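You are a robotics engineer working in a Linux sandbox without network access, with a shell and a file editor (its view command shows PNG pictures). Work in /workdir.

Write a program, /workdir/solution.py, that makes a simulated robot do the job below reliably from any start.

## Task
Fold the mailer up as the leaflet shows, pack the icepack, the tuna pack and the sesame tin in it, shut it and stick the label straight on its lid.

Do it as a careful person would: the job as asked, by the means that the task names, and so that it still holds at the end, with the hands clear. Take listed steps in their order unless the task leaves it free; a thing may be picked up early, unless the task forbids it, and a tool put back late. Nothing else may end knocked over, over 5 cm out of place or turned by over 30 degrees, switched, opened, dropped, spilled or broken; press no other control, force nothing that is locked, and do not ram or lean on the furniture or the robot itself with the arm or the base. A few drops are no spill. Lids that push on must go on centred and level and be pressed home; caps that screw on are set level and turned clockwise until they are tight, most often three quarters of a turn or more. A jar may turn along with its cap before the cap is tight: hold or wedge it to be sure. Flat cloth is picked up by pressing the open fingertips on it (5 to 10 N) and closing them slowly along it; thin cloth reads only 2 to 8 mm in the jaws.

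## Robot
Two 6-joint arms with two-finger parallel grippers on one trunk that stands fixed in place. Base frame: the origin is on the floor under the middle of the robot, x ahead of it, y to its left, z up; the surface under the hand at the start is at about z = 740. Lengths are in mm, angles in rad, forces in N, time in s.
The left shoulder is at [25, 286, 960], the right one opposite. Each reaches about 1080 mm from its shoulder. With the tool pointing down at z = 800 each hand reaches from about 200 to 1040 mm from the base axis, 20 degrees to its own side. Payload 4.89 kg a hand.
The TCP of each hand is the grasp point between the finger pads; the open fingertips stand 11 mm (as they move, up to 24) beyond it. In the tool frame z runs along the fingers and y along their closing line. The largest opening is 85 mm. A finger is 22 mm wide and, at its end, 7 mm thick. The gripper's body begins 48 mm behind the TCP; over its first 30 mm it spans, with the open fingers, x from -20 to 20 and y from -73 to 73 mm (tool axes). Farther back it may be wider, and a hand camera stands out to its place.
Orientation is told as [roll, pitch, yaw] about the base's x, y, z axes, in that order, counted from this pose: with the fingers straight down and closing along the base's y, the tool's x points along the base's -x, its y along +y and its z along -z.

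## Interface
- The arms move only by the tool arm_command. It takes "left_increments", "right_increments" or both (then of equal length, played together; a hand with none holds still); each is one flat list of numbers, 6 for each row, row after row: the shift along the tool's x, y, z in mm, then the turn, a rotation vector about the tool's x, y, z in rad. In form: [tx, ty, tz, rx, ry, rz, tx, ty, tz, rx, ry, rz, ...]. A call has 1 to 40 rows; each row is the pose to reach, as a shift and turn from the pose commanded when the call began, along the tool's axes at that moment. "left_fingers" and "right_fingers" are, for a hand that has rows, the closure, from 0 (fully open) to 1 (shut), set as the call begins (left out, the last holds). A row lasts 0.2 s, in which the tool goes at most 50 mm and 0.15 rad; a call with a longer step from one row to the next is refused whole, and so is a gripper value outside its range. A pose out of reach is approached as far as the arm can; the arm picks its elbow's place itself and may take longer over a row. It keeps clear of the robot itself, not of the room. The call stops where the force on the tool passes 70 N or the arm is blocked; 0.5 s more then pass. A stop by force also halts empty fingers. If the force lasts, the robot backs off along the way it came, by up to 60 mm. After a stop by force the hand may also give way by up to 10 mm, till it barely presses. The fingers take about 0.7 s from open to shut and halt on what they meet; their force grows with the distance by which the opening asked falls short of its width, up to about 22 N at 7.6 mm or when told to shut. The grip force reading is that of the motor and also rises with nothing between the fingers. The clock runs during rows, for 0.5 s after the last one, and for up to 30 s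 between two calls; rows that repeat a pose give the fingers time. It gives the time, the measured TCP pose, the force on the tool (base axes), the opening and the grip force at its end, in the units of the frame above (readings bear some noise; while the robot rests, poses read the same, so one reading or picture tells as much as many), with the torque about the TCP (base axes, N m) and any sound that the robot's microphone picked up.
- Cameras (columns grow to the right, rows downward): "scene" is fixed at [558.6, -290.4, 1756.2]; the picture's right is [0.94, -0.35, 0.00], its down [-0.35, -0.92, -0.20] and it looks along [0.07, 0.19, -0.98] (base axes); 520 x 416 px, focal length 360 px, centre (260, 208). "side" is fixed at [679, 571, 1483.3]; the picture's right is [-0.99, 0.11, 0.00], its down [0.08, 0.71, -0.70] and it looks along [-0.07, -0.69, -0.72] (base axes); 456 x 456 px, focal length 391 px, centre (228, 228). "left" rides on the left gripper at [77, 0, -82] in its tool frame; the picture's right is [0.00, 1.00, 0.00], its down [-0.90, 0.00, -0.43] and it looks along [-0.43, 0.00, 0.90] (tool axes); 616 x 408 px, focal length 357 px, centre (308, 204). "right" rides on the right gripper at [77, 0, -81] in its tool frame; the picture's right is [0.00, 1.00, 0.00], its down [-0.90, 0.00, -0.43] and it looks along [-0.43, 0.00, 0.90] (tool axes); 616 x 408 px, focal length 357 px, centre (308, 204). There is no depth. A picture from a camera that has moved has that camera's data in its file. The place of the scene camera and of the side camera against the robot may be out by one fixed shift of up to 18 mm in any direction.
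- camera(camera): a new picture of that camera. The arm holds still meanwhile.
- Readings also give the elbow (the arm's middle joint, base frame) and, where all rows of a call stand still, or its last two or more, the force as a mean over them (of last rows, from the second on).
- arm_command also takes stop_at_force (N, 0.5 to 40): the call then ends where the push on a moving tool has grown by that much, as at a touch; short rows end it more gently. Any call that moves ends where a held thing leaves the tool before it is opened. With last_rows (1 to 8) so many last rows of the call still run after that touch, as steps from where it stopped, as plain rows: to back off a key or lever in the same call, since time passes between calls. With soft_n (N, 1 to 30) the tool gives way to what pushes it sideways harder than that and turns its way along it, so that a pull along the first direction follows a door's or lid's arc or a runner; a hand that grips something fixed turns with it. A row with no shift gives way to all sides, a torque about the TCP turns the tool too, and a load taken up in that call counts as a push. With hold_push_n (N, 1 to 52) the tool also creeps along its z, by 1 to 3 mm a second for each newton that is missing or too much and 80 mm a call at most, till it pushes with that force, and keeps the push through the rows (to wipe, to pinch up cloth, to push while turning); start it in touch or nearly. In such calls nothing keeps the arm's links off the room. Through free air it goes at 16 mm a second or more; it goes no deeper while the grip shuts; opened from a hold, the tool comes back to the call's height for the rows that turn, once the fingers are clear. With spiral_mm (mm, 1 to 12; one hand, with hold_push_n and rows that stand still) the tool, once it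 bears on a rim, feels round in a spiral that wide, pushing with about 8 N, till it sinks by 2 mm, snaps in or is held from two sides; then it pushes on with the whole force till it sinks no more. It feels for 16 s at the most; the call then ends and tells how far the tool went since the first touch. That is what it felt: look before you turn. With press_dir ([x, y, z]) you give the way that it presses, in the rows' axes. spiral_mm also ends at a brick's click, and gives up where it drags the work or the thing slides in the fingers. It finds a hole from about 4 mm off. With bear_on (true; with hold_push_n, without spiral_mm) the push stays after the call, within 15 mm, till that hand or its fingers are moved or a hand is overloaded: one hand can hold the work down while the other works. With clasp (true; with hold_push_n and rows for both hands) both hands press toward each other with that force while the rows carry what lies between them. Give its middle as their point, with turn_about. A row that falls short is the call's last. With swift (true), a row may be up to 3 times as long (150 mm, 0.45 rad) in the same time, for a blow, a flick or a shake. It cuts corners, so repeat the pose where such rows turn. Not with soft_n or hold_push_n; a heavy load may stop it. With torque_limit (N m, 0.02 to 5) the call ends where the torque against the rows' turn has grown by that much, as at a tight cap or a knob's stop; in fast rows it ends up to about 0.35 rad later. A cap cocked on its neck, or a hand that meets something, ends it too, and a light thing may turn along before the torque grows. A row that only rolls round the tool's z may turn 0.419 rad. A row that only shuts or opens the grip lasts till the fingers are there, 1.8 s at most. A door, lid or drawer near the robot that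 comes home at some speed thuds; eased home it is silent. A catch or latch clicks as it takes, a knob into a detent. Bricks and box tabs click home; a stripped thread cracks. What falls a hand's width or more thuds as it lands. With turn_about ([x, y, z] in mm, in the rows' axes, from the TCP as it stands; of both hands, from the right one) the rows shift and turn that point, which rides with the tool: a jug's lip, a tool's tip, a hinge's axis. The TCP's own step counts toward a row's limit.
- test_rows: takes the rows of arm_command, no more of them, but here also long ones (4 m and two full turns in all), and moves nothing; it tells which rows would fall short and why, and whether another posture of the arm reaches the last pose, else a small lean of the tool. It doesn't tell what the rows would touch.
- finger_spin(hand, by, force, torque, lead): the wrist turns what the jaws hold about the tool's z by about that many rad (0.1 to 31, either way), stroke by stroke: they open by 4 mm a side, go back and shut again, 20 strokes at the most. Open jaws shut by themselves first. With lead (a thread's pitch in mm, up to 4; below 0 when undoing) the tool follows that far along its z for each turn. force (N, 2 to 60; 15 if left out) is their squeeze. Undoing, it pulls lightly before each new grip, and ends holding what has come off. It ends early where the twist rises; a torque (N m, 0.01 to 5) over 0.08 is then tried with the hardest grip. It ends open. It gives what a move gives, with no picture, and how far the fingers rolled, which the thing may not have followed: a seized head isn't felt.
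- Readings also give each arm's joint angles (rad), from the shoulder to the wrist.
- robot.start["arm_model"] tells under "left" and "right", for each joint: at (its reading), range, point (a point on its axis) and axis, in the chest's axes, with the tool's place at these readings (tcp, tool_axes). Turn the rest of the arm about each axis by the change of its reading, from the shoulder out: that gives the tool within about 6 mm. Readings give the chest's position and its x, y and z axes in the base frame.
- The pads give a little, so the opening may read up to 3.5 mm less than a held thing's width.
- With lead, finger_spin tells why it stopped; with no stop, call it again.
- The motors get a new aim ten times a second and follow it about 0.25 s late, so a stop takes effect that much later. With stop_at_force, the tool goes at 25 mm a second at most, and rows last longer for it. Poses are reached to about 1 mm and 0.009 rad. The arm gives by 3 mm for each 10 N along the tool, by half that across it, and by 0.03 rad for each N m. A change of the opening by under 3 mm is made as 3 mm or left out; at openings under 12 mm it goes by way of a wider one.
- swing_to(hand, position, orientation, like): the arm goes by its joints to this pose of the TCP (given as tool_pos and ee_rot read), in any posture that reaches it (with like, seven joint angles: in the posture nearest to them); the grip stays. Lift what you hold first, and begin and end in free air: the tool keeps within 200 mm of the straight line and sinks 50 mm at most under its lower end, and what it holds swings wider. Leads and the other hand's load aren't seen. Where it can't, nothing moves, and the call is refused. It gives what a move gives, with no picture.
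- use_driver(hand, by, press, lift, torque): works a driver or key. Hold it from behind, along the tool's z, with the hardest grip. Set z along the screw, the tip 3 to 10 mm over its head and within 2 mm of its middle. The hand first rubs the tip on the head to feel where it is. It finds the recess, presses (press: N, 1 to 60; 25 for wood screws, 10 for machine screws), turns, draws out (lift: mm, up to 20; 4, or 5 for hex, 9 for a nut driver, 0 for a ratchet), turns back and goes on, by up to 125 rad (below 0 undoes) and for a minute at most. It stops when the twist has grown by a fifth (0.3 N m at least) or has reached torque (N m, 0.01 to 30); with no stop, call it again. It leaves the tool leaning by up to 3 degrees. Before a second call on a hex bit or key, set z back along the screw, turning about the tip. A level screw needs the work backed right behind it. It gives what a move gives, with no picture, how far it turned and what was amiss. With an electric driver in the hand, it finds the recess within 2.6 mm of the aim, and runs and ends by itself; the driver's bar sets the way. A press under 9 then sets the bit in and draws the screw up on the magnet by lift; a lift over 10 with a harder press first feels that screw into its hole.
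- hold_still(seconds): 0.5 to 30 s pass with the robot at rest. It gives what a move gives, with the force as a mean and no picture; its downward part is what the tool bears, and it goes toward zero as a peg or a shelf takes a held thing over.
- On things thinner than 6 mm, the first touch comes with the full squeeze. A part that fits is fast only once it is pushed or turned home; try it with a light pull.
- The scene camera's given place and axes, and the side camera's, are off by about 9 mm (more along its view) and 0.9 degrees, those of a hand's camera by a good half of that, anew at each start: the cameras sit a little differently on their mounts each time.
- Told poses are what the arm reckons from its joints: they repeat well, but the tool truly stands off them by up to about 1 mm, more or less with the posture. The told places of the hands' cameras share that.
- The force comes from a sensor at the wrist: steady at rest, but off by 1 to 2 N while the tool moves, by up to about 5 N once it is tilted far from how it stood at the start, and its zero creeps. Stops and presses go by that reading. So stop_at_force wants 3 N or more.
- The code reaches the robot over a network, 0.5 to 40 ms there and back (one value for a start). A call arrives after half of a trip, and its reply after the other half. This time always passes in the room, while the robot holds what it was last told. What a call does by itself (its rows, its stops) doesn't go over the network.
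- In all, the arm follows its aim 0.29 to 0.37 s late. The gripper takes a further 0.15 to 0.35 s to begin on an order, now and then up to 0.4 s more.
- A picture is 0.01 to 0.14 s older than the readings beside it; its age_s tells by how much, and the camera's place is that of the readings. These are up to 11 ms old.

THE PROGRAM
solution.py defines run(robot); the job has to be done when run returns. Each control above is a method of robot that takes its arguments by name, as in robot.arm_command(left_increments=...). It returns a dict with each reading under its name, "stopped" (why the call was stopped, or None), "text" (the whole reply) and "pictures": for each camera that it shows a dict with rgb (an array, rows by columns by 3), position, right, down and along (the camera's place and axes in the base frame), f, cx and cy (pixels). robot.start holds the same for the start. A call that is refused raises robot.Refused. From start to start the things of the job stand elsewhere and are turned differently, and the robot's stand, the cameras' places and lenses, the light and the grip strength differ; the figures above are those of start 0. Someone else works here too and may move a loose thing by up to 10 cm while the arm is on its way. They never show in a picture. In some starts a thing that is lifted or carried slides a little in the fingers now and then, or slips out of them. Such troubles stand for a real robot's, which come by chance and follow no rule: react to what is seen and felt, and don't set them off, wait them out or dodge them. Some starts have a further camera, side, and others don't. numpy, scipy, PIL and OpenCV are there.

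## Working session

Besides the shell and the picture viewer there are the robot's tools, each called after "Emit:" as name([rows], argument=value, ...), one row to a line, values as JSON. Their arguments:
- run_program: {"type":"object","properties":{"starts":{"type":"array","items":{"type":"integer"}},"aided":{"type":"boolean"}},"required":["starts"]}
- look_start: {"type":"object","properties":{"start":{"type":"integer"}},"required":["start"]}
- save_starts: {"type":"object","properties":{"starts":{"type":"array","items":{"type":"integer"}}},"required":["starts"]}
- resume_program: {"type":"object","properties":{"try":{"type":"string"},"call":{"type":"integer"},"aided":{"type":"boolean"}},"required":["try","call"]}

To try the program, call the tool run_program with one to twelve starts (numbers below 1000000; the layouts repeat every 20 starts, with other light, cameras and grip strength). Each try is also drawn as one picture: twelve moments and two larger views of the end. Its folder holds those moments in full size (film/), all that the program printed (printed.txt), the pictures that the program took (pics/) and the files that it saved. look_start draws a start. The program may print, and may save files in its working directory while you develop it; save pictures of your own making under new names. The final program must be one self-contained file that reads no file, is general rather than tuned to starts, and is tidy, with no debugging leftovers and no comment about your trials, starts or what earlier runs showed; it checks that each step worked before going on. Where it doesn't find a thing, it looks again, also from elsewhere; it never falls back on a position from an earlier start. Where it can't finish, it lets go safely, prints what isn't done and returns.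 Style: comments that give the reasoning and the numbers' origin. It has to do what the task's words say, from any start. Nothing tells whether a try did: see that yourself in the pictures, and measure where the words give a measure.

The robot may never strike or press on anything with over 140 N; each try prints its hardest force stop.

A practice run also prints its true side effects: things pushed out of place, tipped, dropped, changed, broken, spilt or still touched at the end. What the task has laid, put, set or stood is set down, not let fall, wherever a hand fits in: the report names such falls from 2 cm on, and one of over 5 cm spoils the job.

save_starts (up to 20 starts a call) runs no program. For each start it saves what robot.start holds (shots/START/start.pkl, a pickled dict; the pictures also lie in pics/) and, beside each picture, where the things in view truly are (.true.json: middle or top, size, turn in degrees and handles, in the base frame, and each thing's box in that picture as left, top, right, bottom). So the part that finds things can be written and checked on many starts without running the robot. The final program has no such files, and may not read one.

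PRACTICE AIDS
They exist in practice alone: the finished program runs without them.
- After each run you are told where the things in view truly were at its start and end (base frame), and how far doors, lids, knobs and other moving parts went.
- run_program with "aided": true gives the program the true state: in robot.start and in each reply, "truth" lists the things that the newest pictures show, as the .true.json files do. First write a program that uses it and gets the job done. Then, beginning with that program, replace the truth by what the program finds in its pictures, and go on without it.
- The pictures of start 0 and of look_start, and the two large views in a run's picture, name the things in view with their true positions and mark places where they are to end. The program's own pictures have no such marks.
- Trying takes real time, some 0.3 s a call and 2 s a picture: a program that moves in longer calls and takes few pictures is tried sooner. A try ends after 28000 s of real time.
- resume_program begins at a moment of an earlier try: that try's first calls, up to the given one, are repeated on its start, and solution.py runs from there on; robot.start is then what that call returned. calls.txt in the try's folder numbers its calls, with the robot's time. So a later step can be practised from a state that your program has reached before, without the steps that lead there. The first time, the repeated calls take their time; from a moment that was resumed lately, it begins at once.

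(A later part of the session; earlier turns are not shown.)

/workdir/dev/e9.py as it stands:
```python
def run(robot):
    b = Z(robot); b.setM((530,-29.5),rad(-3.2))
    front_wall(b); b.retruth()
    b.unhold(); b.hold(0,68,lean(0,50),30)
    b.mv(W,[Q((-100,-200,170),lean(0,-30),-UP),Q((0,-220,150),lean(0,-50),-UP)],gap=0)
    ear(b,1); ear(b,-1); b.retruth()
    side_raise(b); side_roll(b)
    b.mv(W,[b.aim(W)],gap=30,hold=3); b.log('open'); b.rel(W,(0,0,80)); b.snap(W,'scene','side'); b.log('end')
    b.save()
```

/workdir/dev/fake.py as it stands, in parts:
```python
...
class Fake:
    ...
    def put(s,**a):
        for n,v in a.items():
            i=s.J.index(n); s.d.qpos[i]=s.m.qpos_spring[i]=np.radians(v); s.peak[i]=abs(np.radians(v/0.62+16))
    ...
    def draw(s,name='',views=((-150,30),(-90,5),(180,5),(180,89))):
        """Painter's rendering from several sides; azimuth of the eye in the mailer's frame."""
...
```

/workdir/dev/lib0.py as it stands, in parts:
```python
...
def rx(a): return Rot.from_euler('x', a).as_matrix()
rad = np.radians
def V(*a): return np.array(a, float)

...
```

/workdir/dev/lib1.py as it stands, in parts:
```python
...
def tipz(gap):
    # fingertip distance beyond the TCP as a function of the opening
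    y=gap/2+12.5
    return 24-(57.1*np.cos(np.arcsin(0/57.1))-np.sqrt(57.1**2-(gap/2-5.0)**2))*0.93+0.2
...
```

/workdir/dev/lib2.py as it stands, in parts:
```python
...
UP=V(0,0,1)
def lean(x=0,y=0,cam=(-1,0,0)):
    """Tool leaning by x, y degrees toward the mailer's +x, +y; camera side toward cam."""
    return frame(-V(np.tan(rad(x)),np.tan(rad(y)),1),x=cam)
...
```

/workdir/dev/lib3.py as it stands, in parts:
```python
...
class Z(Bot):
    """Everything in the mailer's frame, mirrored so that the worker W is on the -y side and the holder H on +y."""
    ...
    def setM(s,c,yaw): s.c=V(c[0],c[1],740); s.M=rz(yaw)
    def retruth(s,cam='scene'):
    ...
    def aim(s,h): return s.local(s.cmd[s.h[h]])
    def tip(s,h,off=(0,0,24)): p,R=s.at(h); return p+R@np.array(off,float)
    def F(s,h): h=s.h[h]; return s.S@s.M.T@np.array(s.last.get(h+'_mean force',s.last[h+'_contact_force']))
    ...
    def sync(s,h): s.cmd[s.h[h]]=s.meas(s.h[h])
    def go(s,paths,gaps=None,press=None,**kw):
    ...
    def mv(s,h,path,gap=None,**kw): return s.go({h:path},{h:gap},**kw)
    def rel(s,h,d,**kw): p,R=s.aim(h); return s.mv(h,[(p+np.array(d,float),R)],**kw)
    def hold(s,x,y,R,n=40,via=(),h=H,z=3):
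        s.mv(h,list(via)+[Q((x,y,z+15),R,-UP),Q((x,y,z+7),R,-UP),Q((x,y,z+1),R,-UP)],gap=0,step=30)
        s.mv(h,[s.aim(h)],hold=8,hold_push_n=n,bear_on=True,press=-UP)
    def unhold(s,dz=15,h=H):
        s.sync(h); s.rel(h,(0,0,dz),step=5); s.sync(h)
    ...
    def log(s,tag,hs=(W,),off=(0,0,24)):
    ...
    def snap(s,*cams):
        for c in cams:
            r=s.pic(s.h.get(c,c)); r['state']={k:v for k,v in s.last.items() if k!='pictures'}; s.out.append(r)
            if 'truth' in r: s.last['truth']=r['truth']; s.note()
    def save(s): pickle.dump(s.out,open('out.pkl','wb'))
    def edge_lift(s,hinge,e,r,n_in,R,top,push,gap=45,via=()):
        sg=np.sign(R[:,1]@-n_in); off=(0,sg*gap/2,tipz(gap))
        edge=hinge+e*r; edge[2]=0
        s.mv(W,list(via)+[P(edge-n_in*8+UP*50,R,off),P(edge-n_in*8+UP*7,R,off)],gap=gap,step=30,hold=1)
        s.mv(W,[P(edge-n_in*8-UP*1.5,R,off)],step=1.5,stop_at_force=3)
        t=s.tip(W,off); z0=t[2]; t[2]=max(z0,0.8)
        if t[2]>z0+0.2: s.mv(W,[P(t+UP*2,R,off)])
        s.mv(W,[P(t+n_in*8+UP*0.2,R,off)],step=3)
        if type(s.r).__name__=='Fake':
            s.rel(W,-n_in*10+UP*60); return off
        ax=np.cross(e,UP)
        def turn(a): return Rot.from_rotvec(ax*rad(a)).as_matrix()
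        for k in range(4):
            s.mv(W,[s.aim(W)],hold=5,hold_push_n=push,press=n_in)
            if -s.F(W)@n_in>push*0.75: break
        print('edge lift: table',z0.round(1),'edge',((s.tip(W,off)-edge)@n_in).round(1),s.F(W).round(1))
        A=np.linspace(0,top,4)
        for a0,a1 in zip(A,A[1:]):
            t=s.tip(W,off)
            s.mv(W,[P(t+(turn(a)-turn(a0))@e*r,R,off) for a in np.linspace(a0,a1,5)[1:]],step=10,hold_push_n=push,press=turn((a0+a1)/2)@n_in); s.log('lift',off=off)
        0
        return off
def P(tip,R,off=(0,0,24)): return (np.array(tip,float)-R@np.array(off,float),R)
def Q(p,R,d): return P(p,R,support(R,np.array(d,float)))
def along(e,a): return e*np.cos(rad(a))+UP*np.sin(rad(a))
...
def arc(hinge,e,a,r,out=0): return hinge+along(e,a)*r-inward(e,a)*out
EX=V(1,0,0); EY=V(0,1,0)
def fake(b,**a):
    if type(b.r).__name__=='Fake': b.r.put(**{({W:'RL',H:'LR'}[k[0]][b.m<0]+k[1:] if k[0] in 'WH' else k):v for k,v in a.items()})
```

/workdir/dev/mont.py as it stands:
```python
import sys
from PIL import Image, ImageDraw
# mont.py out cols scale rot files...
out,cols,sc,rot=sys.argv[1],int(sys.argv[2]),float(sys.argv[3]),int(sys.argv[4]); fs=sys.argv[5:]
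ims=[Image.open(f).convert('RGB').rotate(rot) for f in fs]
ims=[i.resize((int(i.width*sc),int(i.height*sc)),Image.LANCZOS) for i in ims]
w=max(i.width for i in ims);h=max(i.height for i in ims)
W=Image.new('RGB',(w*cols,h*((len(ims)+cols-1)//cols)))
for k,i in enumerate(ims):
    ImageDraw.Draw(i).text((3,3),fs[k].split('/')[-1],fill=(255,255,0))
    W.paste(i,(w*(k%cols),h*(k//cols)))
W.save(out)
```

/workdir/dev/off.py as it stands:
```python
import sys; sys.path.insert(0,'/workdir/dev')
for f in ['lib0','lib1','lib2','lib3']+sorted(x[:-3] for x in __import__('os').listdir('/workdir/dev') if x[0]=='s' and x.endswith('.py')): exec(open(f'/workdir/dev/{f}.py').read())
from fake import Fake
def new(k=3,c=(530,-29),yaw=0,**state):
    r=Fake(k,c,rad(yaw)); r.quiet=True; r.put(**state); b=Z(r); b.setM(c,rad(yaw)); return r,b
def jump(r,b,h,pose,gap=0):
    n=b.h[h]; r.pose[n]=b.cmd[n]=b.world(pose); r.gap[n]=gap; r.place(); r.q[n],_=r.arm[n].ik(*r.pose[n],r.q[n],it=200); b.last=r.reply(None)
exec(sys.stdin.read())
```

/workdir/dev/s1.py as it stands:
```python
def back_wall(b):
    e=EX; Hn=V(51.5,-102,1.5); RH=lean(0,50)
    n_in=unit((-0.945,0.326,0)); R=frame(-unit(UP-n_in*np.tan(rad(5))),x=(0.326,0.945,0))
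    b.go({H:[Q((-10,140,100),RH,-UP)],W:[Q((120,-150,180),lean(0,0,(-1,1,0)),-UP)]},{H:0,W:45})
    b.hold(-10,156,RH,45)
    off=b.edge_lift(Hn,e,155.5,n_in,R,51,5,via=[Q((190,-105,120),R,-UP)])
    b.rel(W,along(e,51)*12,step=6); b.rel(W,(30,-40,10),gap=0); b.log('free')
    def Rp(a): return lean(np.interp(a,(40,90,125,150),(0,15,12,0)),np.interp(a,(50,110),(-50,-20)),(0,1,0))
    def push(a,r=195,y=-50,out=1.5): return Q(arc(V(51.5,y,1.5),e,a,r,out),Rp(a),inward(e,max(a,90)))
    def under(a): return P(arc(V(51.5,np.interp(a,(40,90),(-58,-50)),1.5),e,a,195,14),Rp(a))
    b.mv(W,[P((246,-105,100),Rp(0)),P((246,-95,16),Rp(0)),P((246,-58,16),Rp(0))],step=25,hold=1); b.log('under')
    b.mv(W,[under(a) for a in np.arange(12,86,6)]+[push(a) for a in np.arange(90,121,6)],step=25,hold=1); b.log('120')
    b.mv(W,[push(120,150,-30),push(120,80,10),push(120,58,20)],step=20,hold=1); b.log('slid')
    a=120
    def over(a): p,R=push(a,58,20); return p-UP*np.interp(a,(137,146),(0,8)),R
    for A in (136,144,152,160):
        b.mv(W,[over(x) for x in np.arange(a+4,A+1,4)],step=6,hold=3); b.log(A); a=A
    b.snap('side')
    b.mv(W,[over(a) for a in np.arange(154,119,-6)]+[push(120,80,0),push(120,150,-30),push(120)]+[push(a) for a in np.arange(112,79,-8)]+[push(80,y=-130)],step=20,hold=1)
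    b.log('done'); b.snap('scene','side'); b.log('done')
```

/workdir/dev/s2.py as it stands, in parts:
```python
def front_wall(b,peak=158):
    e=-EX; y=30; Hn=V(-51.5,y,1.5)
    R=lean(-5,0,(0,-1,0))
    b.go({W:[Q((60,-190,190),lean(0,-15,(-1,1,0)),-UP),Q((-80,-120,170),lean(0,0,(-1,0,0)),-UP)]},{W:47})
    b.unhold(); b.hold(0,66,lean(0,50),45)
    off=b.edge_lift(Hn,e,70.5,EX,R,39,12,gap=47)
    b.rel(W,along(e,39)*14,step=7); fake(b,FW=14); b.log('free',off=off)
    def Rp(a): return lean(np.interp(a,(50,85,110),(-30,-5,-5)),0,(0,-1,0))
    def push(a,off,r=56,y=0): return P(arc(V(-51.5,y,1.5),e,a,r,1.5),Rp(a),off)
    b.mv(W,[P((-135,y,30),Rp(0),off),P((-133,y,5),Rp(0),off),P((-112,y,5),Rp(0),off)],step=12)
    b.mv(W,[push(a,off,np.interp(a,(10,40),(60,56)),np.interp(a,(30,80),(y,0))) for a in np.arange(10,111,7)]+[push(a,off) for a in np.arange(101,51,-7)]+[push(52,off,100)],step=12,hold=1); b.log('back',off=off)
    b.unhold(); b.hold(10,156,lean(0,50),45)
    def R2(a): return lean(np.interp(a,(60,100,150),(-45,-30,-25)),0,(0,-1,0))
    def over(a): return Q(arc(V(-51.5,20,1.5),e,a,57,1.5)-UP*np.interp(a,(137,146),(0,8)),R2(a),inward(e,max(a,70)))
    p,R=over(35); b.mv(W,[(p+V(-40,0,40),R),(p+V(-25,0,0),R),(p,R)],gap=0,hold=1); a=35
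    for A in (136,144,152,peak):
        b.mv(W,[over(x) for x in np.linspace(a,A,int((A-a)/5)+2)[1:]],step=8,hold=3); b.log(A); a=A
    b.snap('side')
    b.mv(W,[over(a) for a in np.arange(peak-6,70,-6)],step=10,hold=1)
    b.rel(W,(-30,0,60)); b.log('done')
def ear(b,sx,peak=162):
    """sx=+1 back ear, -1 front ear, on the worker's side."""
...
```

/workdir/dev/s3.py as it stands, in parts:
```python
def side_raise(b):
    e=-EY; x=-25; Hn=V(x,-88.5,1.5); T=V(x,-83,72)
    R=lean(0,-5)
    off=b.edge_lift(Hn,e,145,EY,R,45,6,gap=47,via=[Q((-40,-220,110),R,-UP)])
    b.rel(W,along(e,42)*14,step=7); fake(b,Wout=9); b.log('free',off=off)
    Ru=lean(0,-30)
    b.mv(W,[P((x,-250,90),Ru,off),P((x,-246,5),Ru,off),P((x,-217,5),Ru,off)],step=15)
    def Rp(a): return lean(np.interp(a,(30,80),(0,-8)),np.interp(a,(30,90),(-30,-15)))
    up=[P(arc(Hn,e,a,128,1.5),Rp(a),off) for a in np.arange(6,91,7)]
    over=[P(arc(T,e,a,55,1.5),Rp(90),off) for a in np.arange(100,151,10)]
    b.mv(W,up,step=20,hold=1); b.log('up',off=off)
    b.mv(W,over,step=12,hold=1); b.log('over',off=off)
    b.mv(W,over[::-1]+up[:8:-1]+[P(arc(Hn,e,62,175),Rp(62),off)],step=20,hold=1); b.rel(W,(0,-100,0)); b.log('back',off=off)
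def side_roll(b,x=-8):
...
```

```bash
cd /workdir; head -16 runs/021_start3/printed.txt | cut -c1-170; cat runs/021_start3/calls.txt | awk '{printf "%s:%s%s ",$1,$2,substr($4,1,1)}' | cut -c200-
```

```text
edge lift: table 0.4 edge 2.5 [-9.2  1.2  1.9]
[lift] t=72 |W [-117.3 28.8 15.7] F[-10.6 0. -0.7] g48.1 |M[0. -0. 1.] -93 t0 FW=12 BW=86 Lbe=-17
[lift] t=73 |W [-111.5 28.5 31.8] F[-11.8 0.6 1.7] g48.4 |M[0. -0. 1.] -93 t0 FW=26 BW=86 Lbe=-17
[lift] t=75 |W [-102.2 28.5 45.6] F[-10.3 0. 5. ] g48.1 |M[0. -0. 1.] -93 t0 FW=40 BW=86 Lbe=-17
[free] t=76 |W [-109.6 29.2 54.1] F[0.3 0.2 0.6] g46.7 |M[1. -0. 1.] -93 t0 FW=15 BW=86 Lbe=-17
[back] t=85 |W [-111.3 -0.1 79.1] F[0.9 0.2 0.2] g46.7 |M[1. -0. 1.] -93 t0 FW=51 BW=86 Lbe=-17
[136] t=98 |W [-14. 20.1 40.9] F[-3.5 -0.7 1.7] g0.0 |M[1. -0. 2.] -93 t0 FW=136 BW=86 Lbe=-17
[144] t=100 |W [-8.2 20.3 34.8] F[-6.7 -3.3 16. ] g0.0 |M[1. -0. 1.] -93 t0 FW=143 BW=86 Lfe=-12 Lbe=-17 Rfe=-12
[152] t=101 |W [-3.4 20.5 30.4] F[-14.8 -4. 22.3] g0.0 |M[3. -0. 1.] -92 t0 FW=149 BW=85 Lfe=-26 Lbe=-17 Rfe=-26
[158] t=103 |W [3.9 21.3 27.1] F[-16.9 -3.5 21.8] g0.0 |M[8. 1. 1.] -91 t0 FW=153 BW=85 Lfe=-40 Lbe=-17 Rfe=-40
[done] t=108 |W [-101.7 20.2 101.8] F[0.9 -0.4 -0.1] g0.0 |M[9. 1. 2.] -91 t0 FW=86 BW=85 Lfe=-19 Lbe=-17 Rfe=-19
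pose [539. -29.] -1.0
[90] t=125 |W [21.7 -90.3 17. ] F[0. -0.4 1. ] g0.0 |M[-2. -1. 1.] -91 t0 BW=91 Lfe=-19 Lbe=-17 Rfe=-19 Rbe=89
[162] t=128 |W [34.3 -53.6 15.1] F[-1.5 0.2 0.8] g0.0 |M[-2. -1. 1.] -91 t0 FW=86 BW=75 Lfe=-19 Lbe=-17 Rfe=-19 Rbe=166
[ear] t=132 |W [29.2 -152.3 51.2] F[-0.1 1.2 0.2] g0.0 |M[-2. -1. 1.] -91 t0 FW=86 BW=75 Lfe=-19 Lbe=-17 Rbe=88
[90] t=138 |W [-11.5 -89.9 16.3] F[-1.2 -0.7 1.4] g0.0 |M[-2. -1. 1.] -91 t0 FW=93 Lfe=-19 Lbe=-17 Rfe=90 Rbe=88
8.1a 25:60.5a 26:64.4a 27:66.2a 28:67.1a 29:68.5a 30:70.3a 31:71.8a 32:73.3a 33:74.8a 34:76.0a 35:78.5a 36:84.8a 37:86.0a 38:87.9a 39:90.4a 40:92.5a 41:98.0a 42:99.6a 43:101.3a 44:103.0a 45:103.0c 46:106.9a 47:108.0a 48:108.0c 49:109.3a 50:110.9a 51:113.4a 52:118.6a 53:121.7a 54:125.2a 55:128.1a 56:130.7a 57:131.8a 58:134.1a 59:137.6a 60:140.4a 61:143.1a 62:144.2a 63:144.2c 64:147.7a 65:149.7a 66:150.9a 67:152.8a 68:154.7a 69:156.1a 70:157.6a 71:159.1a 72:160.1a 73:163.4a 74:167.8a 75:170.1a 76:173.6a 77:174.8a 78:176.3a 79:180.8a 80:180.8c 81:182.1a 82:183.3a 83:184.6a 84:185.9a 85:187.2a 86:188.8a 87:188.9c 88:191.6a 89:192.7a 90:192.7c 91:192.7c 92:192.8c 
```

```bash
cd /workdir; python3 - <<'E'
s=open('dev/lib3.py').read()
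a=s.index("    def edge_lift"); b=s.index("def P(tip")
s=s[:a]+'''    def meet_edge(s,edge,n_in,R,push,gap,via=()):
        off=(0,np.sign(R[:,1]@-n_in)*gap/2,tipz(gap)); edge=V(edge[0],edge[1],0)
        s.mv(W,list(via)+[P(edge-n_in*7+UP*40,R,off),P(edge-n_in*7+UP*6,R,off)],gap=gap,step=30,hold=1)
        s.mv(W,[P(edge-n_in*7-UP*1.5,R,off)],step=1.5,stop_at_force=3)
        t=s.tip(W,off); z0=t[2]; t[2]=max(z0,0.8)
        s.mv(W,[P(t+UP*2,R,off)]*int(t[2]>z0+0.2)+[P(t+n_in*7.5+UP*0.2,R,off)],step=3)
        if type(s.r).__name__=='Fake': return off
        for k in range(4):
            s.mv(W,[s.aim(W)],hold=5,hold_push_n=push,press=n_in)
            if -s.F(W)@n_in>push*0.75: break
        print('edge: table',z0.round(1),'edge',((s.tip(W,off)-edge)@n_in).round(1),s.F(W).round(1))
        return off
    def edge_lift(s,hinge,e,r,n_in,R,top,push,gap=45,via=()):
        off=s.meet_edge(hinge+e*r,n_in,R,push,gap,via)
        ax=np.cross(e,UP)
        def turn(a): return Rot.from_rotvec(ax*rad(a)).as_matrix()
        A=np.linspace(0,top,4)
        for a0,a1 in zip(A,A[1:]):
            t=s.tip(W,off)
            s.mv(W,[P(t+(turn(a)-turn(a0))@e*r,R,off) for a in np.linspace(a0,a1,5)[1:]],step=10,hold_push_n=push,press=turn((a0+a1)/2)@n_in)
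        s.log('lift',off=off)
        s.rel(W,along(e,top)*16,step=8,hold=1); s.sync(W)
        return off
    def side_lift(s,hinge,e,r,n_in,R,top,push,gap=47,via=()):
        off=s.meet_edge(hinge+e*r,n_in,R,push,gap,via)
        p,R=s.aim(W); T=[Rot.from_rotvec(np.cross(e,UP)*rad(a)).as_matrix() for a in np.linspace(0,top,13)[1:]]
        s.mv(W,[(hinge+t@(p-hinge),t@R) for t in T],hold_push_n=push,press=n_in); s.log('lift',off=off)
        s.rel(W,-n_in*12,step=6,hold=1); s.sync(W)
'''+s[b:]
open('dev/lib3.py','w').write(s)
s=open('dev/s3.py').read()
a=s.index("    R=lean(0,-5)"); b=s.index("    def Rp(a)")
s=s[:a]+'''    R=lean(-5,0,(0,-1,0))
    b.side_lift(V(-53,-88.5,1.5),e,56.5,EX,R,34,9,via=[Q((-40,-170,110),R,-UP)]); fake(b,Wout=10); b.log('free')
    Ru=lean(0,-30); off=(0,-23.5,tipz(47)); b.rel(W,(0,-20,50))
    b.mv(W,[P((x,-250,100),Ru,off),P((x,-246,5),Ru,off),P((x,-217,5),Ru,off)],step=15)
'''+s[b:]
open('dev/s3.py','w').write(s)
s=open('dev/s2.py').read()
s=s.replace("b.rel(W,along(e,39)*14,step=7); ","")
open('dev/s2.py','w').write(s)
s=open('dev/s1.py').read()
s=s.replace("b.rel(W,along(e,51)*12,step=6); ","")
open('dev/s1.py','w').write(s)
s=open('dev/e9.py').read()
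s=s.replace("b.hold(0,68,lean(0,50),30)","b.hold(0,45,lean(0,45),45)")
open('dev/e9.py','w').write(s)
E
dev/mk e9; python3 dev/off.py <<'E'
r,b=new(BW=89,FW=89,Rbe=88,Rfe=88)
jump(r,b,H,Q((0,45,3),lean(0,45),-UP)); jump(r,b,W,Q((-40,-220,150),lean(0,-50),-UP)); b.log=lambda *a,**k:0
side_raise(b); side_roll(b)
E
```

```text
   call 1 l.small>Lwing:3.1
   call 2 l.small>Lwing:0.0
   call 3 l.small>Lwing:0.0
   call 4 l.small>Lwing:0.0 r.link>FW:0.2
   call 5 l.small>Lwing:0.0
   call 6 l.small>Lwing:0.0
   call 7 l.small>Lwing:0.0
   call 8 l.small>Lwing:0.0
   call 9 l.small>Lwing:0.0
   call 10 l.small>Lwing:0.0 r.pad>Rin:1.6
   call 11 l.small>Lwing:0.0
   call 12 l.small>Lwing:0.0
   call 13 l.small>Lwing:0.0
   call 14 l.small>Lwing:0.0
   call 15 l.small>Lwing:0.0 r.pad>Rin:0.7 r.pad>Rout:3.2
   call 16 l.small>Lwing:0.1 r.pad>Rin:0.6 r.pad>Rout:3.6
   call 17 l.small>Lwing:0.0 r.pad>Rin:0.6 r.pad>Rout:3.2
   call 18 l.small>Lwing:0.2 r.pad>Rout:2.1
   call 19 l.small>Lwing:0.0 r.pad>Rin:4.3 r.pad>Rout:5.0 r.pad>Rfe:1.9 r.pad>Rtop:3.7 r.backing>Rin:4.1
```

Emit:
resume_program(try="runs/020_start3", call=21, aided=true)

```text
start 3: the program ran to its end; ended at 199 s after 72 calls; force stops 0; side effects: kit box is still touched; picture: runs/022_start3/film.png
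truly, at the start (base frame, mm): mailer middle [530.0, -29.0, 741.0], turned -93.0 degrees; icepack middle [795.0, 201.0, 752.0], turned -140.0 degrees; mailer inside top [534.0, -29.0, 743.0], turned -93.0 degrees; tuna pack middle [689.0, 328.0, 752.0], turned -140.0 degrees; sesame tin middle [742.0, 265.0, 752.0], turned -140.0 degrees; label middle [595.0, -463.0, 815.0], turned -75.0 degrees; mailer right back ear middle [609.0, -141.0, 741.0], turned to 0.0 degrees (shut 90.0, open 0.0); mailer right inner wall middle [520.0, -228.0, 741.0], turned to -0.0 degrees (shut 90.0, open 0.0); mailer right wall top middle [521.0, -191.0, 741.0], turned to -0.0 degrees (shut 90.0, open 0.0); mailer right lid wing middle [695.0, -141.0, 741.0], turned to 0.0 degrees (shut 90.0, open 0.0); mailer right outer wall middle [523.0, -153.0, 741.0], turned to -0.0 degrees (shut 90.0, open 0.0); goods tray middle [742.0, 265.0, 744.0], turned -140.0 degrees; label feeder middle [653.0, -447.0, 777.0], turned -75.0 degrees; mailer back wall middle [616.0, -34.0, 741.0], turned to -0.0 degrees (shut 90.0, open 0.0); mailer right front ear middle [439.0, -132.0, 741.0], turned to -0.0 degrees (shut 90.0, open 0.0); mailer lid middle [701.0, -38.0, 741.0], turned to -0.0 degrees (shut 90.0, open 0.0)
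truly, at the end (base frame, mm): mailer middle [533.0, -29.0, 741.0], turned -92.0 degrees; icepack middle [795.0, 201.0, 752.0], turned -140.0 degrees; mailer inside top [537.0, -30.0, 743.0], turned -92.0 degrees; tuna pack middle [689.0, 328.0, 752.0], turned -140.0 degrees; sesame tin middle [742.0, 265.0, 752.0], turned -140.0 degrees; label middle [595.0, -463.0, 815.0], turned -75.0 degrees; mailer left outer wall middle [537.0, 94.0, 741.0], turned to 0.0 degrees (shut 90.0, open 0.0); mailer back wall middle [592.0, -31.0, 776.0], turned to 77.5 degrees (shut 90.0, open 0.0); mailer left back ear middle [602.0, 75.0, 773.0], turned to -17.3 degrees (shut 90.0, open 0.0); mailer right lid wing middle [605.0, -135.0, 858.0], turned to 0.9 degrees (shut 90.0, open 0.0); mailer left front ear middle [452.0, 81.0, 742.0], turned to 1.0 degrees (shut 90.0, open 0.0); mailer front wall middle [447.0, -26.0, 742.0], turned to 0.0 degrees (shut 90.0, open 0.0); mailer left wall top middle [538.0, 132.0, 742.0], turned to 1.1 degrees (shut 90.0, open 0.0); mailer right back ear middle [567.0, -118.0, 779.0], turned to 83.5 degrees (shut 90.0, open 0.0); mailer lid middle [609.0, -32.0, 859.0], turned to 1.0 degrees (shut 90.0, open 0.0); mailer left lid wing middle [613.0, 71.0, 858.0], turned to -0.3 degrees (shut 90.0, open 0.0)
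truly, parts that move: mailer right back ear turns from 90 (shut) to 0 (open) degrees: 0 at the start, -17.3 to 158.7 on the way, 83.5 at the end; mailer right inner wall turns from 90 (shut) to 0 (open) degrees: -0 at the start, -0 to 0.1 on the way, 0 at the end; mailer right wall top turns from 90 (shut) to 0 (open) degrees: -0 at the start, -0 to 0.1 on the way, -0 at the end; mailer right lid wing turns from 90 (shut) to 0 (open) degrees: 0 at the start, 0 to 1 on the way, 0.9 at the end; mailer right outer wall turns from 90 (shut) to 0 (open) degrees: -0 at the start, -0 to -0 on the way, 0 at the end; mailer back wall turns from 90 (shut) to 0 (open) degrees: -0 at the start, -0 to 88.1 on the way, 77.5 at the end; mailer right front ear turns from 90 (shut) to 0 (open) degrees: -0 at the start, -0 to -0 on the way, 0 at the end; mailer lid turns from 90 (shut) to 0 (open) degrees: -0 at the start, -0 to 1.5 on the way, 1 at the end
. 1.] -93 t0 BW=86 Lbe=-17
[136] t=104 |W [-17.2 20.4 39.3] F[0. -0.1 0.9] g0.0 |M[-0. 0. 2.] -93 t0 BW=86 Lbe=-17
[144] t=105 |W [-11.5 20.4 27.4] F[0.5 -0. 0.7] g0.0 |M[-0. 0. 2.] -93 t0 BW=86 Lbe=-17
[152] t=107 |W [-4. 20.2 20.7] F[0.7 -0.1 0.9] g0.0 |M[-0. 0. 2.] -93 t0 BW=86 Lbe=-17 Rbe=-17
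[158] t=109 |W [3.9 20.5 17.6] F[0.4 0.4 0.9] g0.0 |M[-0. 0. 2.] -93 t0 BW=86 Lbe=-17 Rbe=-17
[done] t=114 |W [-104.3 20. 102.5] F[1.1 -0.6 0.5] g0.0 |M[-0. 0. 2.] -93 t0 BW=86 Lbe=-17
pose [530. -29.] -3.0
[90] t=130 |W [17.4 -90.1 16.2] F[0.5 -0.4 1. ] g0.0 |M[0. -1. 1.] -93 t0 BW=88 Lbe=-17 Rbe=89
[162] t=132 |W [30. -54.1 14.4] F[-1. 0.1 0.4] g0.0 |M[0. -1. 1.] -93 t0 BW=78 Lbe=-17 Rbe=159
[ear] t=136 |W [25.8 -152.4 49.6] F[-0.3 1.8 0.1] g0.0 |M[0. -1. 1.] -93 t0 BW=78 Lbe=-17 Rbe=84
[90] t=142 |W [-15.6 -89.6 15.9] F[-1. 0.4 0.8] g0.0 |M[0. -1. 1.] -93 t0 BW=78 Lbe=-17 Rbe=84
[162] t=145 |W [-29. -54.4 13.8] F[0.2 0.7 0.5] g0.0 |M[0. -1. 1.] -93 t0 BW=78 Lbe=-17 Rbe=84
[ear] t=148 |W [-23.6 -152.3 49.9] F[-0.1 1.2 0.1] g0.0 |M[0. -1. 1.] -93 t0 BW=78 Lbe=-17 Rbe=84
pose [530.3 -30.1] -3.4
edge: table 0.8 edge 6.7 [-7.  -1.6  2.7]
[lift] t=163 |W [-21.1 -134.9 33.1] F[1.3 -1.6 -1.6] g46.7 |M[3. 1. 1.] -92 t0 BW=78 Lbe=-17 Rbe=84
[free] t=164 |W [-9.8 -135.8 32.7] F[1.7 -1.8 -2. ] g46.7 |M[3. 1. 1.] -92 t0 BW=78 Lbe=-17 Rbe=84
[up] t=174 |W [-24.9 -89.5 129.5] F[-0.5 0.3 0.9] g46.7 |M[3. 1. 1.] -92 t0 BW=78 Lbe=-17 Rbe=84
[over] t=177 |W [-24.6 -36.1 100.3] F[-0. 0.3 1.4] g46.7 |M[3. 1. 1.] -92 t0 BW=78 Lbe=-17 Rbe=84
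[back] t=181 |W [-25.4 -270.5 155.7] F[-0.3 1.1 1.1] g46.7 |M[3. 1. 1.] -92 t0 BW=78 Lbe=-17 Rbe=84
[190] t=187 |W [-6.3 -67. 40.8] F[-0. 0.8 1.6] g84.7 |M[3. 1. 1.] -92 t0 BW=78 Lbe=-17 Rbe=84
[205] t=189 |W [-6.9 -60.2 38.4] F[0.5 0.4 0.6] g60.0 |M[3. 1. 1.] -92 t0 BW=78 Lbe=-17 Rbe=84
[220] t=190 |W [-7.5 -66.2 33.7] F[-0.1 0.2 1. ] g48.7 |M[3. 1. 1.] -92 t0 BW=78 Lbe=-17 Rbe=84
[235] t=191 |W [-7.5 -72.1 33.4] F[0.3 0.5 0.9] g36.0 |M[3. 1. 1.] -92 t0 BW=78 Lbe=-17 Rbe=84
[250] t=192 |W [-8. -78.6 34.4] F[0.1 0.5 0.4] g24.1 |M[3. 1. 1.] -92 t0 BW=78 Lbe=-17 Rbe=84
[262] t=194 |W [-7.7 -82.5 35.3] F[-0.1 0.6 0.4] g14.8 |M[3. 1. 1.] -92 t0 BW=78 Lbe=-17 Rbe=84
[pinch] t=195 |W [-7.6 -84.4 35.6] F[0.4 0.5 0.7] g0.0 |M[3. 1. 1.] -92 t0 BW=78 Lbe=-17 Rbe=84
[open] t=197 |W [-7.7 -85.4 36.1] F[0.8 0.6 0.6] g29.9 |M[3. 1. 1.] -92 t0 BW=78 Lbe=-17 Rbe=84
[end] t=198 |W [-8.1 -85.3 116. ] F[0.4 -0.1 -0.1] g29.9 |M[3. 1. 1.] -92 t0 BW=78 Lbe=-17 Rbe=84
```

```bash
cd /workdir; head -5 runs/022_start3/printed.txt | cut -c1-170; cat runs/022_start3/calls.txt | awk '{printf "%s:%s%s ",$1,$2,substr($4,1,1)}' | cut -c150-420; grep -n "edge" runs/02[12]_start3/printed.txt
```

```text
edge: table -0.3 edge 30.2 [-4.   0.2  6.9]
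[lift] t=80 |W [-45.9 29. 34.9] F[-0.5 -0. 0.4] g46.7 |M[0. -0. 1.] -93 t0 BW=86 Lbe=-17
[free] t=81 |W [-58.9 28.7 44.7] F[0.5 0.1 0.1] g46.7 |M[0. -0. 1.] -93 t0 BW=86 Lbe=-17
[back] t=91 |W [-113.4 0.1 79.3] F[1.2 -0.3 0.1] g46.7 |M[0. -0. 1.] -93 t0 BW=86 Lbe=-17
[136] t=104 |W [-17.2 20.4 39.3] F[0. -0.1 0.9] g0.0 |M[-0. 0. 2.] -93 t0 BW=86 Lbe=-17
 19:44.3a 20:44.3c 21:51.2a 22:54.9a 23:56.2a 24:58.0a 25:60.5a 26:64.4a 27:66.2a 28:67.9a 29:69.7a 30:71.6a 31:73.5a 32:75.4a 33:76.8a 34:78.3a 35:79.8a 36:81.0a 37:84.3a 38:90.6a 39:91.9a 40:93.7a 41:96.2a 42:98.3a 43:103.8a 44:105.4a 45:107.1a 46:108.8a 47:108.8c 48:1
runs/021_start3/printed.txt:1:edge lift: table 0.4 edge 2.5 [-9.2  1.2  1.9]
runs/021_start3/printed.txt:20:edge lift: table 1.2 edge 1.1 [-0.5 -5.8  0.6]
runs/022_start3/printed.txt:1:edge: table -0.3 edge 30.2 [-4.   0.2  6.9]
runs/022_start3/printed.txt:18:edge: table 0.8 edge 6.7 [-7.  -1.6  2.7]
```

```bash
cd /workdir; python3 - <<'E'
s=open('dev/lib3.py').read()
a=s.index("        t=s.tip(W,off); z0=t[2]"); b=s.index("        if type(s.r).__name__=='Fake': return off")
s=s[:a]+'''        t=s.tip(W,off); z0=t[2]
        if z0<0.4:
            s.rel(W,UP*(0.8-z0),hold=1); print('raised to',s.tip(W,off)[2].round(1))
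        s.rel(W,n_in*7.5,step=2)
'''+s[b:]
s=s.replace("edge-n_in*7-UP*1.5","edge-n_in*7-UP*1")
open('dev/lib3.py','w').write(s)
E
cat > dev/s3.py <<'E'
def pinch_front(b,via=()):
    R=lean(0,30,(0,1,0)); off=(0,0,tipz(3)); p=V(-51.5,45,48)
    b.mv(H,list(via)+[P(p+V(-3,25,60),R,off)],gap=45); b.sync(H)
    b.mv(H,[P(p+V(-3,10,20),R,off),P(p,R,off)],step=15,hold=1)
    b.mv(H,[P(p,R,off)],gap=3 if type(b.r).__name__=='Fake' else 0,hold=5); b.log('pinched',[H])
def side_wall(b,x=-8):
    e=-EY; Hn=V(x,-88.5,1.5); T=V(x,-83,72); p0,R0_=b.aim(H); piv=V(0,88.5,0)
    def rolled(a): t=rx(-rad(a)); return piv+t@(p0-piv),t@R0_
    Ru=lean(0,-50)
    b.mv(W,[P((x,-275,60),Ru)],gap=0)
    if type(b.r).__name__=='Fake':
        b.r.put(**{'Rout' if b.m>0 else 'Lout':18}); b.mv(W,[P((x,-255,10),Ru),P((x,-212,10),Ru)],step=15)
    else:
        b.go({H:[rolled(4),rolled(8)],W:[P((x,-260,30),Ru),P((x,-255,10),Ru)]},step=12,hold=1); b.log('rolled',[H]); b.snap('side')
        b.mv(W,[P((x,-212,10),Ru)],step=15)
    def up(a,g=0): return P(arc(Hn,e,a,122,8 if g==0 else 14),lean(np.interp(a,(30,80),(0,-8)),np.interp(a,(25,70),(-50,-15))),(0,g/2,tipz(g)))
    A=np.arange(10,65,6)
    b.go({W:[up(a) for a in A],H:[rolled(np.interp(a,(10,40),(8,0))*(type(b.r).__name__!='Fake')) for a in A]},step=15,hold=1); b.log('up',[W,H])
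    def ps(p,g,ly): return P(p,lean(-8,ly),(0,g/2,tipz(g)))
    p,R=up(64); q,_=up(64,85)
    b.mv(W,[(p,R),((p+q)/2,R),(q,R)],gap=85,hold=2); b.log('opened')
    b.mv(W,[up(a,85) for a in np.arange(72,91,9)]+[ps(arc(T,e,a,53,np.interp(a,(100,170),(14,2))),85,-15) for a in np.arange(100,191,10)],step=20,hold=1); b.log('190',[W,H]); b.snap('side')
    for a,r in ((205,53),(220,50),(235,44),(250,39),(262,36)):
        p=arc(V(x,-81.5,71),e,a,r,1.5); ly=np.interp(a,(190,250),(-15,0)); g=(p[1]+90.5)/np.cos(rad(ly))
        b.mv(W,[ps(p,g,ly)],gap=g,step=4,hold=1); b.log(a)
    b.mv(W,[ps((x,-80,36),10,0)],gap=0,hold=4); b.log('pinch',[W,H]); b.snap('side')
E
cat > dev/e9.py <<'E'
def run(robot):
    b = Z(robot); b.setM((530,-29.5),rad(-3.2))
    front_wall(b); b.retruth()
    b.unhold(); b.hold(0,68,lean(0,50),30)
    b.mv(W,[Q((-100,-200,170),lean(0,-30),-UP),Q((0,-220,150),lean(0,-50),-UP)],gap=0)
    ear(b,1); ear(b,-1); b.retruth()
    b.unhold(); pinch_front(b,[Q((-10,150,110),lean(0,45),-UP),Q((-50,130,130),lean(0,35,(-1,1,0)),-UP)])
    side_wall(b)
    b.mv(W,[b.aim(W)],gap=30,hold=3); b.log('open'); b.rel(W,(0,0,80)); b.snap(W,'scene','side'); b.log('end')
    b.save()
E
dev/mk e9; python3 dev/off.py <<'E'
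r,b=new(BW=89,FW=89,Rbe=88,Rfe=88,Lfe=88,Lbe=88)
jump(r,b,H,Q((0,68,75),lean(0,50),-UP)); jump(r,b,W,Q((-40,-220,150),lean(0,-50),-UP)); b.log=lambda *a,**k:0; b.snap=lambda *a:r.draw()
pinch_front(b,[Q((-10,150,110),lean(0,45),-UP),Q((-50,130,130),lean(0,35,(-1,1,0)),-UP)]); side_wall(b)
E
```

```text
   call 7 r.backing>Rin:1.2
   call 8 r.backing>Rin:0.6
   call 10 r.pad>Rin:0.6 r.pad>Rout:3.2
   call 11 r.pad>Rin:1.1 r.pad>Rout:3.9
   call 12 r.pad>Rin:1.2 r.pad>Rout:3.4
   call 13 r.pad>Rin:1.6 r.pad>Rout:2.2
   call 14 r.pad>Rin:4.9 r.pad>Rout:5.0 r.pad>Rfe:1.9 r.pad>Rtop:3.7 r.backing>Rin:3.4
```

Emit:
resume_program(try="runs/020_start3", call=21, aided=true)

```text
start 3: the program ran to its end; ended at 181 s after 65 calls; force stops 0; side effects: kit box front is still touched; picture: runs/023_start3/film.png
truly, at the start (base frame, mm): mailer middle [530.0, -29.0, 741.0], turned -93.0 degrees; icepack middle [795.0, 201.0, 752.0], turned -140.0 degrees; mailer inside top [534.0, -29.0, 743.0], turned -93.0 degrees; tuna pack middle [689.0, 328.0, 752.0], turned -140.0 degrees; sesame tin middle [742.0, 265.0, 752.0], turned -140.0 degrees; label middle [595.0, -463.0, 815.0], turned -75.0 degrees; mailer right back ear middle [609.0, -141.0, 741.0], turned to 0.0 degrees (shut 90.0, open 0.0); mailer right inner wall middle [520.0, -228.0, 741.0], turned to -0.0 degrees (shut 90.0, open 0.0); mailer right wall top middle [521.0, -191.0, 741.0], turned to -0.0 degrees (shut 90.0, open 0.0); mailer right lid wing middle [695.0, -141.0, 741.0], turned to 0.0 degrees (shut 90.0, open 0.0); mailer right outer wall middle [523.0, -153.0, 741.0], turned to -0.0 degrees (shut 90.0, open 0.0); goods tray middle [742.0, 265.0, 744.0], turned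 -140.0 degrees; label feeder middle [653.0, -447.0, 777.0], turned -75.0 degrees; mailer back wall middle [616.0, -34.0, 741.0], turned to -0.0 degrees (shut 90.0, open 0.0); mailer right front ear middle [439.0, -132.0, 741.0], turned to -0.0 degrees (shut 90.0, open 0.0); mailer lid middle [701.0, -38.0, 741.0], turned to -0.0 degrees (shut 90.0, open 0.0)
truly, at the end (base frame, mm): mailer middle [536.0, -30.0, 742.0], turned -91.0 degrees; icepack middle [795.0, 201.0, 752.0], turned -140.0 degrees; mailer inside top [540.0, -30.0, 743.0], turned -91.0 degrees; tuna pack middle [689.0, 328.0, 752.0], turned -140.0 degrees; sesame tin middle [742.0, 265.0, 752.0], turned -140.0 degrees; label middle [595.0, -463.0, 815.0], turned -75.0 degrees; mailer left front ear middle [481.0, 79.0, 775.0], turned to -16.2 degrees (shut 90.0, open 0.0); mailer right inner wall middle [534.0, -132.0, 819.0], turned to 60.7 degrees (shut 90.0, open 0.0); mailer front wall middle [485.0, -28.0, 777.0], turned to 89.3 degrees (shut 90.0, open 0.0); mailer right lid wing middle [607.0, -134.0, 859.0], turned to 1.0 degrees (shut 90.0, open 0.0); mailer right wall top middle [534.0, -162.0, 799.0], turned to 39.3 degrees (shut 90.0, open 0.0); mailer right front ear middle [505.0, -115.0, 776.0], turned to 87.3 degrees (shut 90.0, open 0.0); mailer left outer wall middle [539.0, 94.0, 742.0], turned to 0.5 degrees (shut 90.0, open 0.0); mailer right back ear middle [570.0, -118.0, 779.0], turned to 83.5 degrees (shut 90.0, open 0.0); mailer right outer wall middle [534.0, -140.0, 769.0], turned to 50.7 degrees (shut 90.0, open 0.0); mailer lid middle [610.0, -31.0, 859.0], turned to 0.7 degrees (shut 90.0, open 0.0)
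truly, parts that move: mailer right back ear turns from 90 (shut) to 0 (open) degrees: 0 at the start, -17.3 to 158.8 on the way, 83.5 at the end; mailer right inner wall turns from 90 (shut) to 0 (open) degrees: -0 at the start, -0 to 110.6 on the way, 60.7 at the end; mailer right wall top turns from 90 (shut) to 0 (open) degrees: -0 at the start, -0 to 69.4 on the way, 39.3 at the end; mailer right lid wing turns from 90 (shut) to 0 (open) degrees: 0 at the start, 0 to 1 on the way, 1 at the end; mailer right outer wall turns from 90 (shut) to 0 (open) degrees: -0 at the start, -0 to 90.3 on the way, 50.7 at the end; mailer back wall turns from 90 (shut) to 0 (open) degrees: -0 at the start, -0 to 91.3 on the way, 79.3 at the end; mailer right front ear turns from 90 (shut) to 0 (open) degrees: -0 at the start, -36.1 to 160.7 on the way, 87.3 at the end; mailer lid turns from 90 (shut) to 0 (open) degrees: -0 at the start, -0 to 1.5 on the way, 0.7 at the end
3 0.7] g0.0 |M[0. -1. 1.] -91 t0 FW=86 BW=91 Lfe=-16 Lbe=-17 Rfe=-16 Rbe=88
[162] t=127 |W [29.7 -55.2 13.3] F[-1.4 0.4 1.2] g0.0 |M[0. -1. 1.] -91 t0 FW=86 BW=81 Lfe=-16 Lbe=-17 Rfe=-16 Rbe=159
[ear] t=131 |W [24.7 -153.6 48.5] F[-0.8 0.7 0. ] g0.0 |M[0. -1. 1.] -91 t0 FW=86 BW=80 Lfe=-16 Lbe=-17 Rbe=84
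[90] t=137 |W [-16.7 -90.9 15.3] F[-0.6 -0.2 1. ] g0.0 |M[0. -1. 1.] -91 t0 FW=90 Lfe=-16 Lbe=-17 Rfe=88 Rbe=84
[162] t=140 |W [-29.7 -54.5 13.7] F[0.5 -0.2 0.5] g0.0 |M[0. -1. 1.] -91 t0 FW=79 BW=80 Lfe=-16 Lbe=-17 Rfe=161 Rbe=84
[ear] t=144 |W [-25.8 -152.3 48.6] F[-0.2 1.7 -0.1] g0.0 |M[0. -1. 1.] -91 t0 FW=79 BW=80 Lfe=-16 Lbe=-17 Rfe=87
pose [537.1 -29.8] -1.2
[pinched] t=154 |H [-51.7 45.9 47.7] F[-0.2 -0.1 1.2] g2.9 |M[-1. 1. 2.] -91 t0 FW=90 BW=79 Lfe=-16 Lbe=-17 Rfe=87 Rbe=84
[rolled] t=157 |H [-51.6 53. 53.5] F[0. -0.9 1.7] g2.9 |M[-1. 2. 14.] -92 t8 FW=91 BW=79 Lfe=-16 Lbe=-16 Lout=7
[up] t=162 |W [-7.6 -149.4 107.4] F[0.3 -0.3 0. ] g0.0 |H [-51.5 45.4 48.2] F[-0.5 0.4 0.9] g2.9 |M[-1. 1. 2.] -91 t0 FW=89 BW=79 Lfe=-16 Rfe=87 Rbe=84 Rout=60 Rtop=8 Rin=7
[opened] t=164 |W [-6.8 -190. 77.5] F[0. 0.1 0.8] g85.3 |M[-1. 1. 2.] -91 t0 FW=89 BW=78 Lfe=-16 Lbe=-16 Rfe=87 Rout=61 Rtop=4 Rin=4
[190] t=168 |W [-6.4 -68.2 41.4] F[0.1 -0.3 3.2] g85.3 |H [-51.4 45.4 48. ] F[-0.5 1.5 0.3] g2.9 |M[-1. 1. 2.] -91 t0 FW=90 BW=79 Lfe=-16 Rfe=90 Rbe=90 Rout=90 Rtop=62 Rin=40
[205] t=169 |W [-6.9 -60.8 39.4] F[-0.1 -0.3 2.1] g59.2 |M[-1. -0. 2.] -91 t0 FW=90 BW=79 Lfe=-16 Rfe=90 Rbe=90 Rout=90 Rtop=63 Rin=56
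[220] t=170 |W [-7.6 -65.5 33.7] F[-0.2 0.9 2.6] g47.6 |M[-1. -0. 2.] -91 t0 FW=90 BW=79 Lfe=-16 Rfe=90 Rbe=89 Rout=90 Rtop=63 Rin=70
[235] t=172 |W [-7.3 -72.6 33.4] F[-0. 1.2 1.7] g36.0 |M[-1. 1. 2.] -91 t0 FW=90 BW=79 Lfe=-16 Rfe=89 Rbe=89 Rout=88 Rtop=68 Rin=78
[250] t=174 |W [-7.7 -78.4 33.9] F[0.1 0.5 0.2] g24.4 |M[-1. -0. 2.] -91 t0 FW=89 BW=79 Lfe=-16 Rfe=89 Rbe=89 Rout=89 Rtop=69 Rin=92
[262] t=176 |W [-8.2 -82.5 35.1] F[1.3 0.2 -0.1] g14.8 |M[-1. -0. 2.] -91 t0 FW=90 BW=79 Lfe=-16 Rfe=89 Rbe=89 Rout=90 Rtop=69 Rin=104
[pinch] t=178 |W [-8.2 -85. 35.8] F[0.6 -0.2 -0.5] g9.3 |H [-51.7 45.5 48.7] F[-0.9 0.4 2.3] g2.9 |M[-1. -0. 3.] -91 t0 FW=90 BW=79 Lfe=-16 Rfe=90 Rbe=90 Rout=90 Rtop=69 Rin=111
[open] t=180 |W [-8.2 -84.5 36.1] F[0.4 0.9 0.1] g30.4 |M[-1. -0. 2.] -92 t0 FW=90 BW=79 Lfe=-16 Rfe=89 Rbe=89 Rout=89 Rtop=63 Rin=100
[end] t=181 |W [-8.1 -84.8 116.2] F[0.5 -0.4 0.2] g29.9 |M[-1. -0. 2.] -91 t0 FW=89 Lfe=-16 Rfe=87 Rbe=84 Rout=51 Rtop=39 Rin=61
```

```bash
cd /workdir; head -12 runs/023_start3/printed.txt | cut -c1-170; cat runs/023_start3/calls.txt | awk '{printf "%s:%s%s ",$1,$2,substr($4,1,1)}' | cut -c450-; ls runs/023_start3/pics/*.png | tr '\n' ' '; python3 dev/mont.py tmp/m.png 3 1.0 0 $(ls runs/023_start3/pics/*_side.png | tail -4) $(ls runs/023_start3/pics/*_right.png | tail -1)
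```

```text
edge: table 0.8 edge 2.4 [-9.6  0.   3.6]
[lift] t=74 |W [-102.3 28.2 45.3] F[-10.5 0.5 4.3] g48.4 |M[1. -0. 1.] -93 t0 FW=40 BW=86 Lbe=-17
[free] t=75 |W [-110.7 28.8 54.5] F[0.2 0.1 0. ] g46.7 |M[1. -0. 1.] -93 t0 FW=14 BW=86 Lbe=-17
[back] t=84 |W [-114. -0.1 78.8] F[0.7 0.1 0.7] g46.7 |M[1. -0. 1.] -93 t0 FW=49 BW=86 Lbe=-17
[136] t=97 |W [-17.4 19.8 39.7] F[-2. 0.4 2.5] g0.0 |M[1. 1. 2.] -93 t0 FW=134 BW=85 Lbe=-17
[144] t=99 |W [-12.1 20.1 33.5] F[-3.4 -2.4 15.6] g0.0 |M[1. 1. 1.] -93 t0 FW=142 BW=85 Lfe=-10 Lbe=-17 Rfe=-9
[152] t=100 |W [-8.5 20. 28.7] F[-14.4 -2.4 23.5] g0.0 |M[1. 1. 1.] -93 t0 FW=148 BW=85 Lfe=-23 Lbe=-17 Rfe=-23
[158] t=102 |W [-1.3 20.6 26. ] F[-16.7 -3.7 22.8] g0.0 |M[7. 1. 1.] -91 t0 FW=152 BW=85 Lfe=-36 Lbe=-17 Rfe=-36
[done] t=107 |W [-104.4 19.8 102.9] F[0.6 -0.9 0.1] g0.0 |M[7. 1. 2.] -91 t0 FW=86 BW=85 Lfe=-16 Lbe=-17 Rfe=-16
pose [537. -29.] -1.0
[90] t=124 |W [16.3 -91. 15.4] F[0.4 -0.3 0.7] g0.0 |M[0. -1. 1.] -91 t0 FW=86 BW=91 Lfe=-16 Lbe=-17 Rfe=-16 Rbe=88
[162] t=127 |W [29.7 -55.2 13.3] F[-1.4 0.4 1.2] g0.0 |M[0. -1. 1.] -91 t0 FW=86 BW=81 Lfe=-16 Lbe=-17 Rfe=-16 Rbe=159
:117.6a 52:120.8a 53:124.2a 54:127.1a 55:129.8a 56:130.8a 57:133.1a 58:136.6a 59:140.3a 60:143.0a 61:144.1a 62:144.1c 63:145.4a 64:149.5a 65:151.3a 66:154.0a 67:155.5a 68:157.3a 69:157.4c 70:158.7a 71:161.5a 72:164.2a 73:167.7a 74:167.7c 75:169.2a 76:170.5a 77:171.7a 78:173.6a 79:175.8a 80:177.5a 81:177.5c 82:179.6a 83:180.6a 84:180.7c 85:180.7c 86:180.8c 
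runs/023_start3/pics/061_side.png runs/023_start3/pics/065_scene.png runs/023_start3/pics/084_scene.png runs/023_start3/pics/092_side.png runs/023_start3/pics/098_side.png runs/023_start3/pics/106_side.png runs/023_start3/pics/109_right.png runs/023_start3/pics/110_scene.png runs/023_start3/pics/111_side.png 
```

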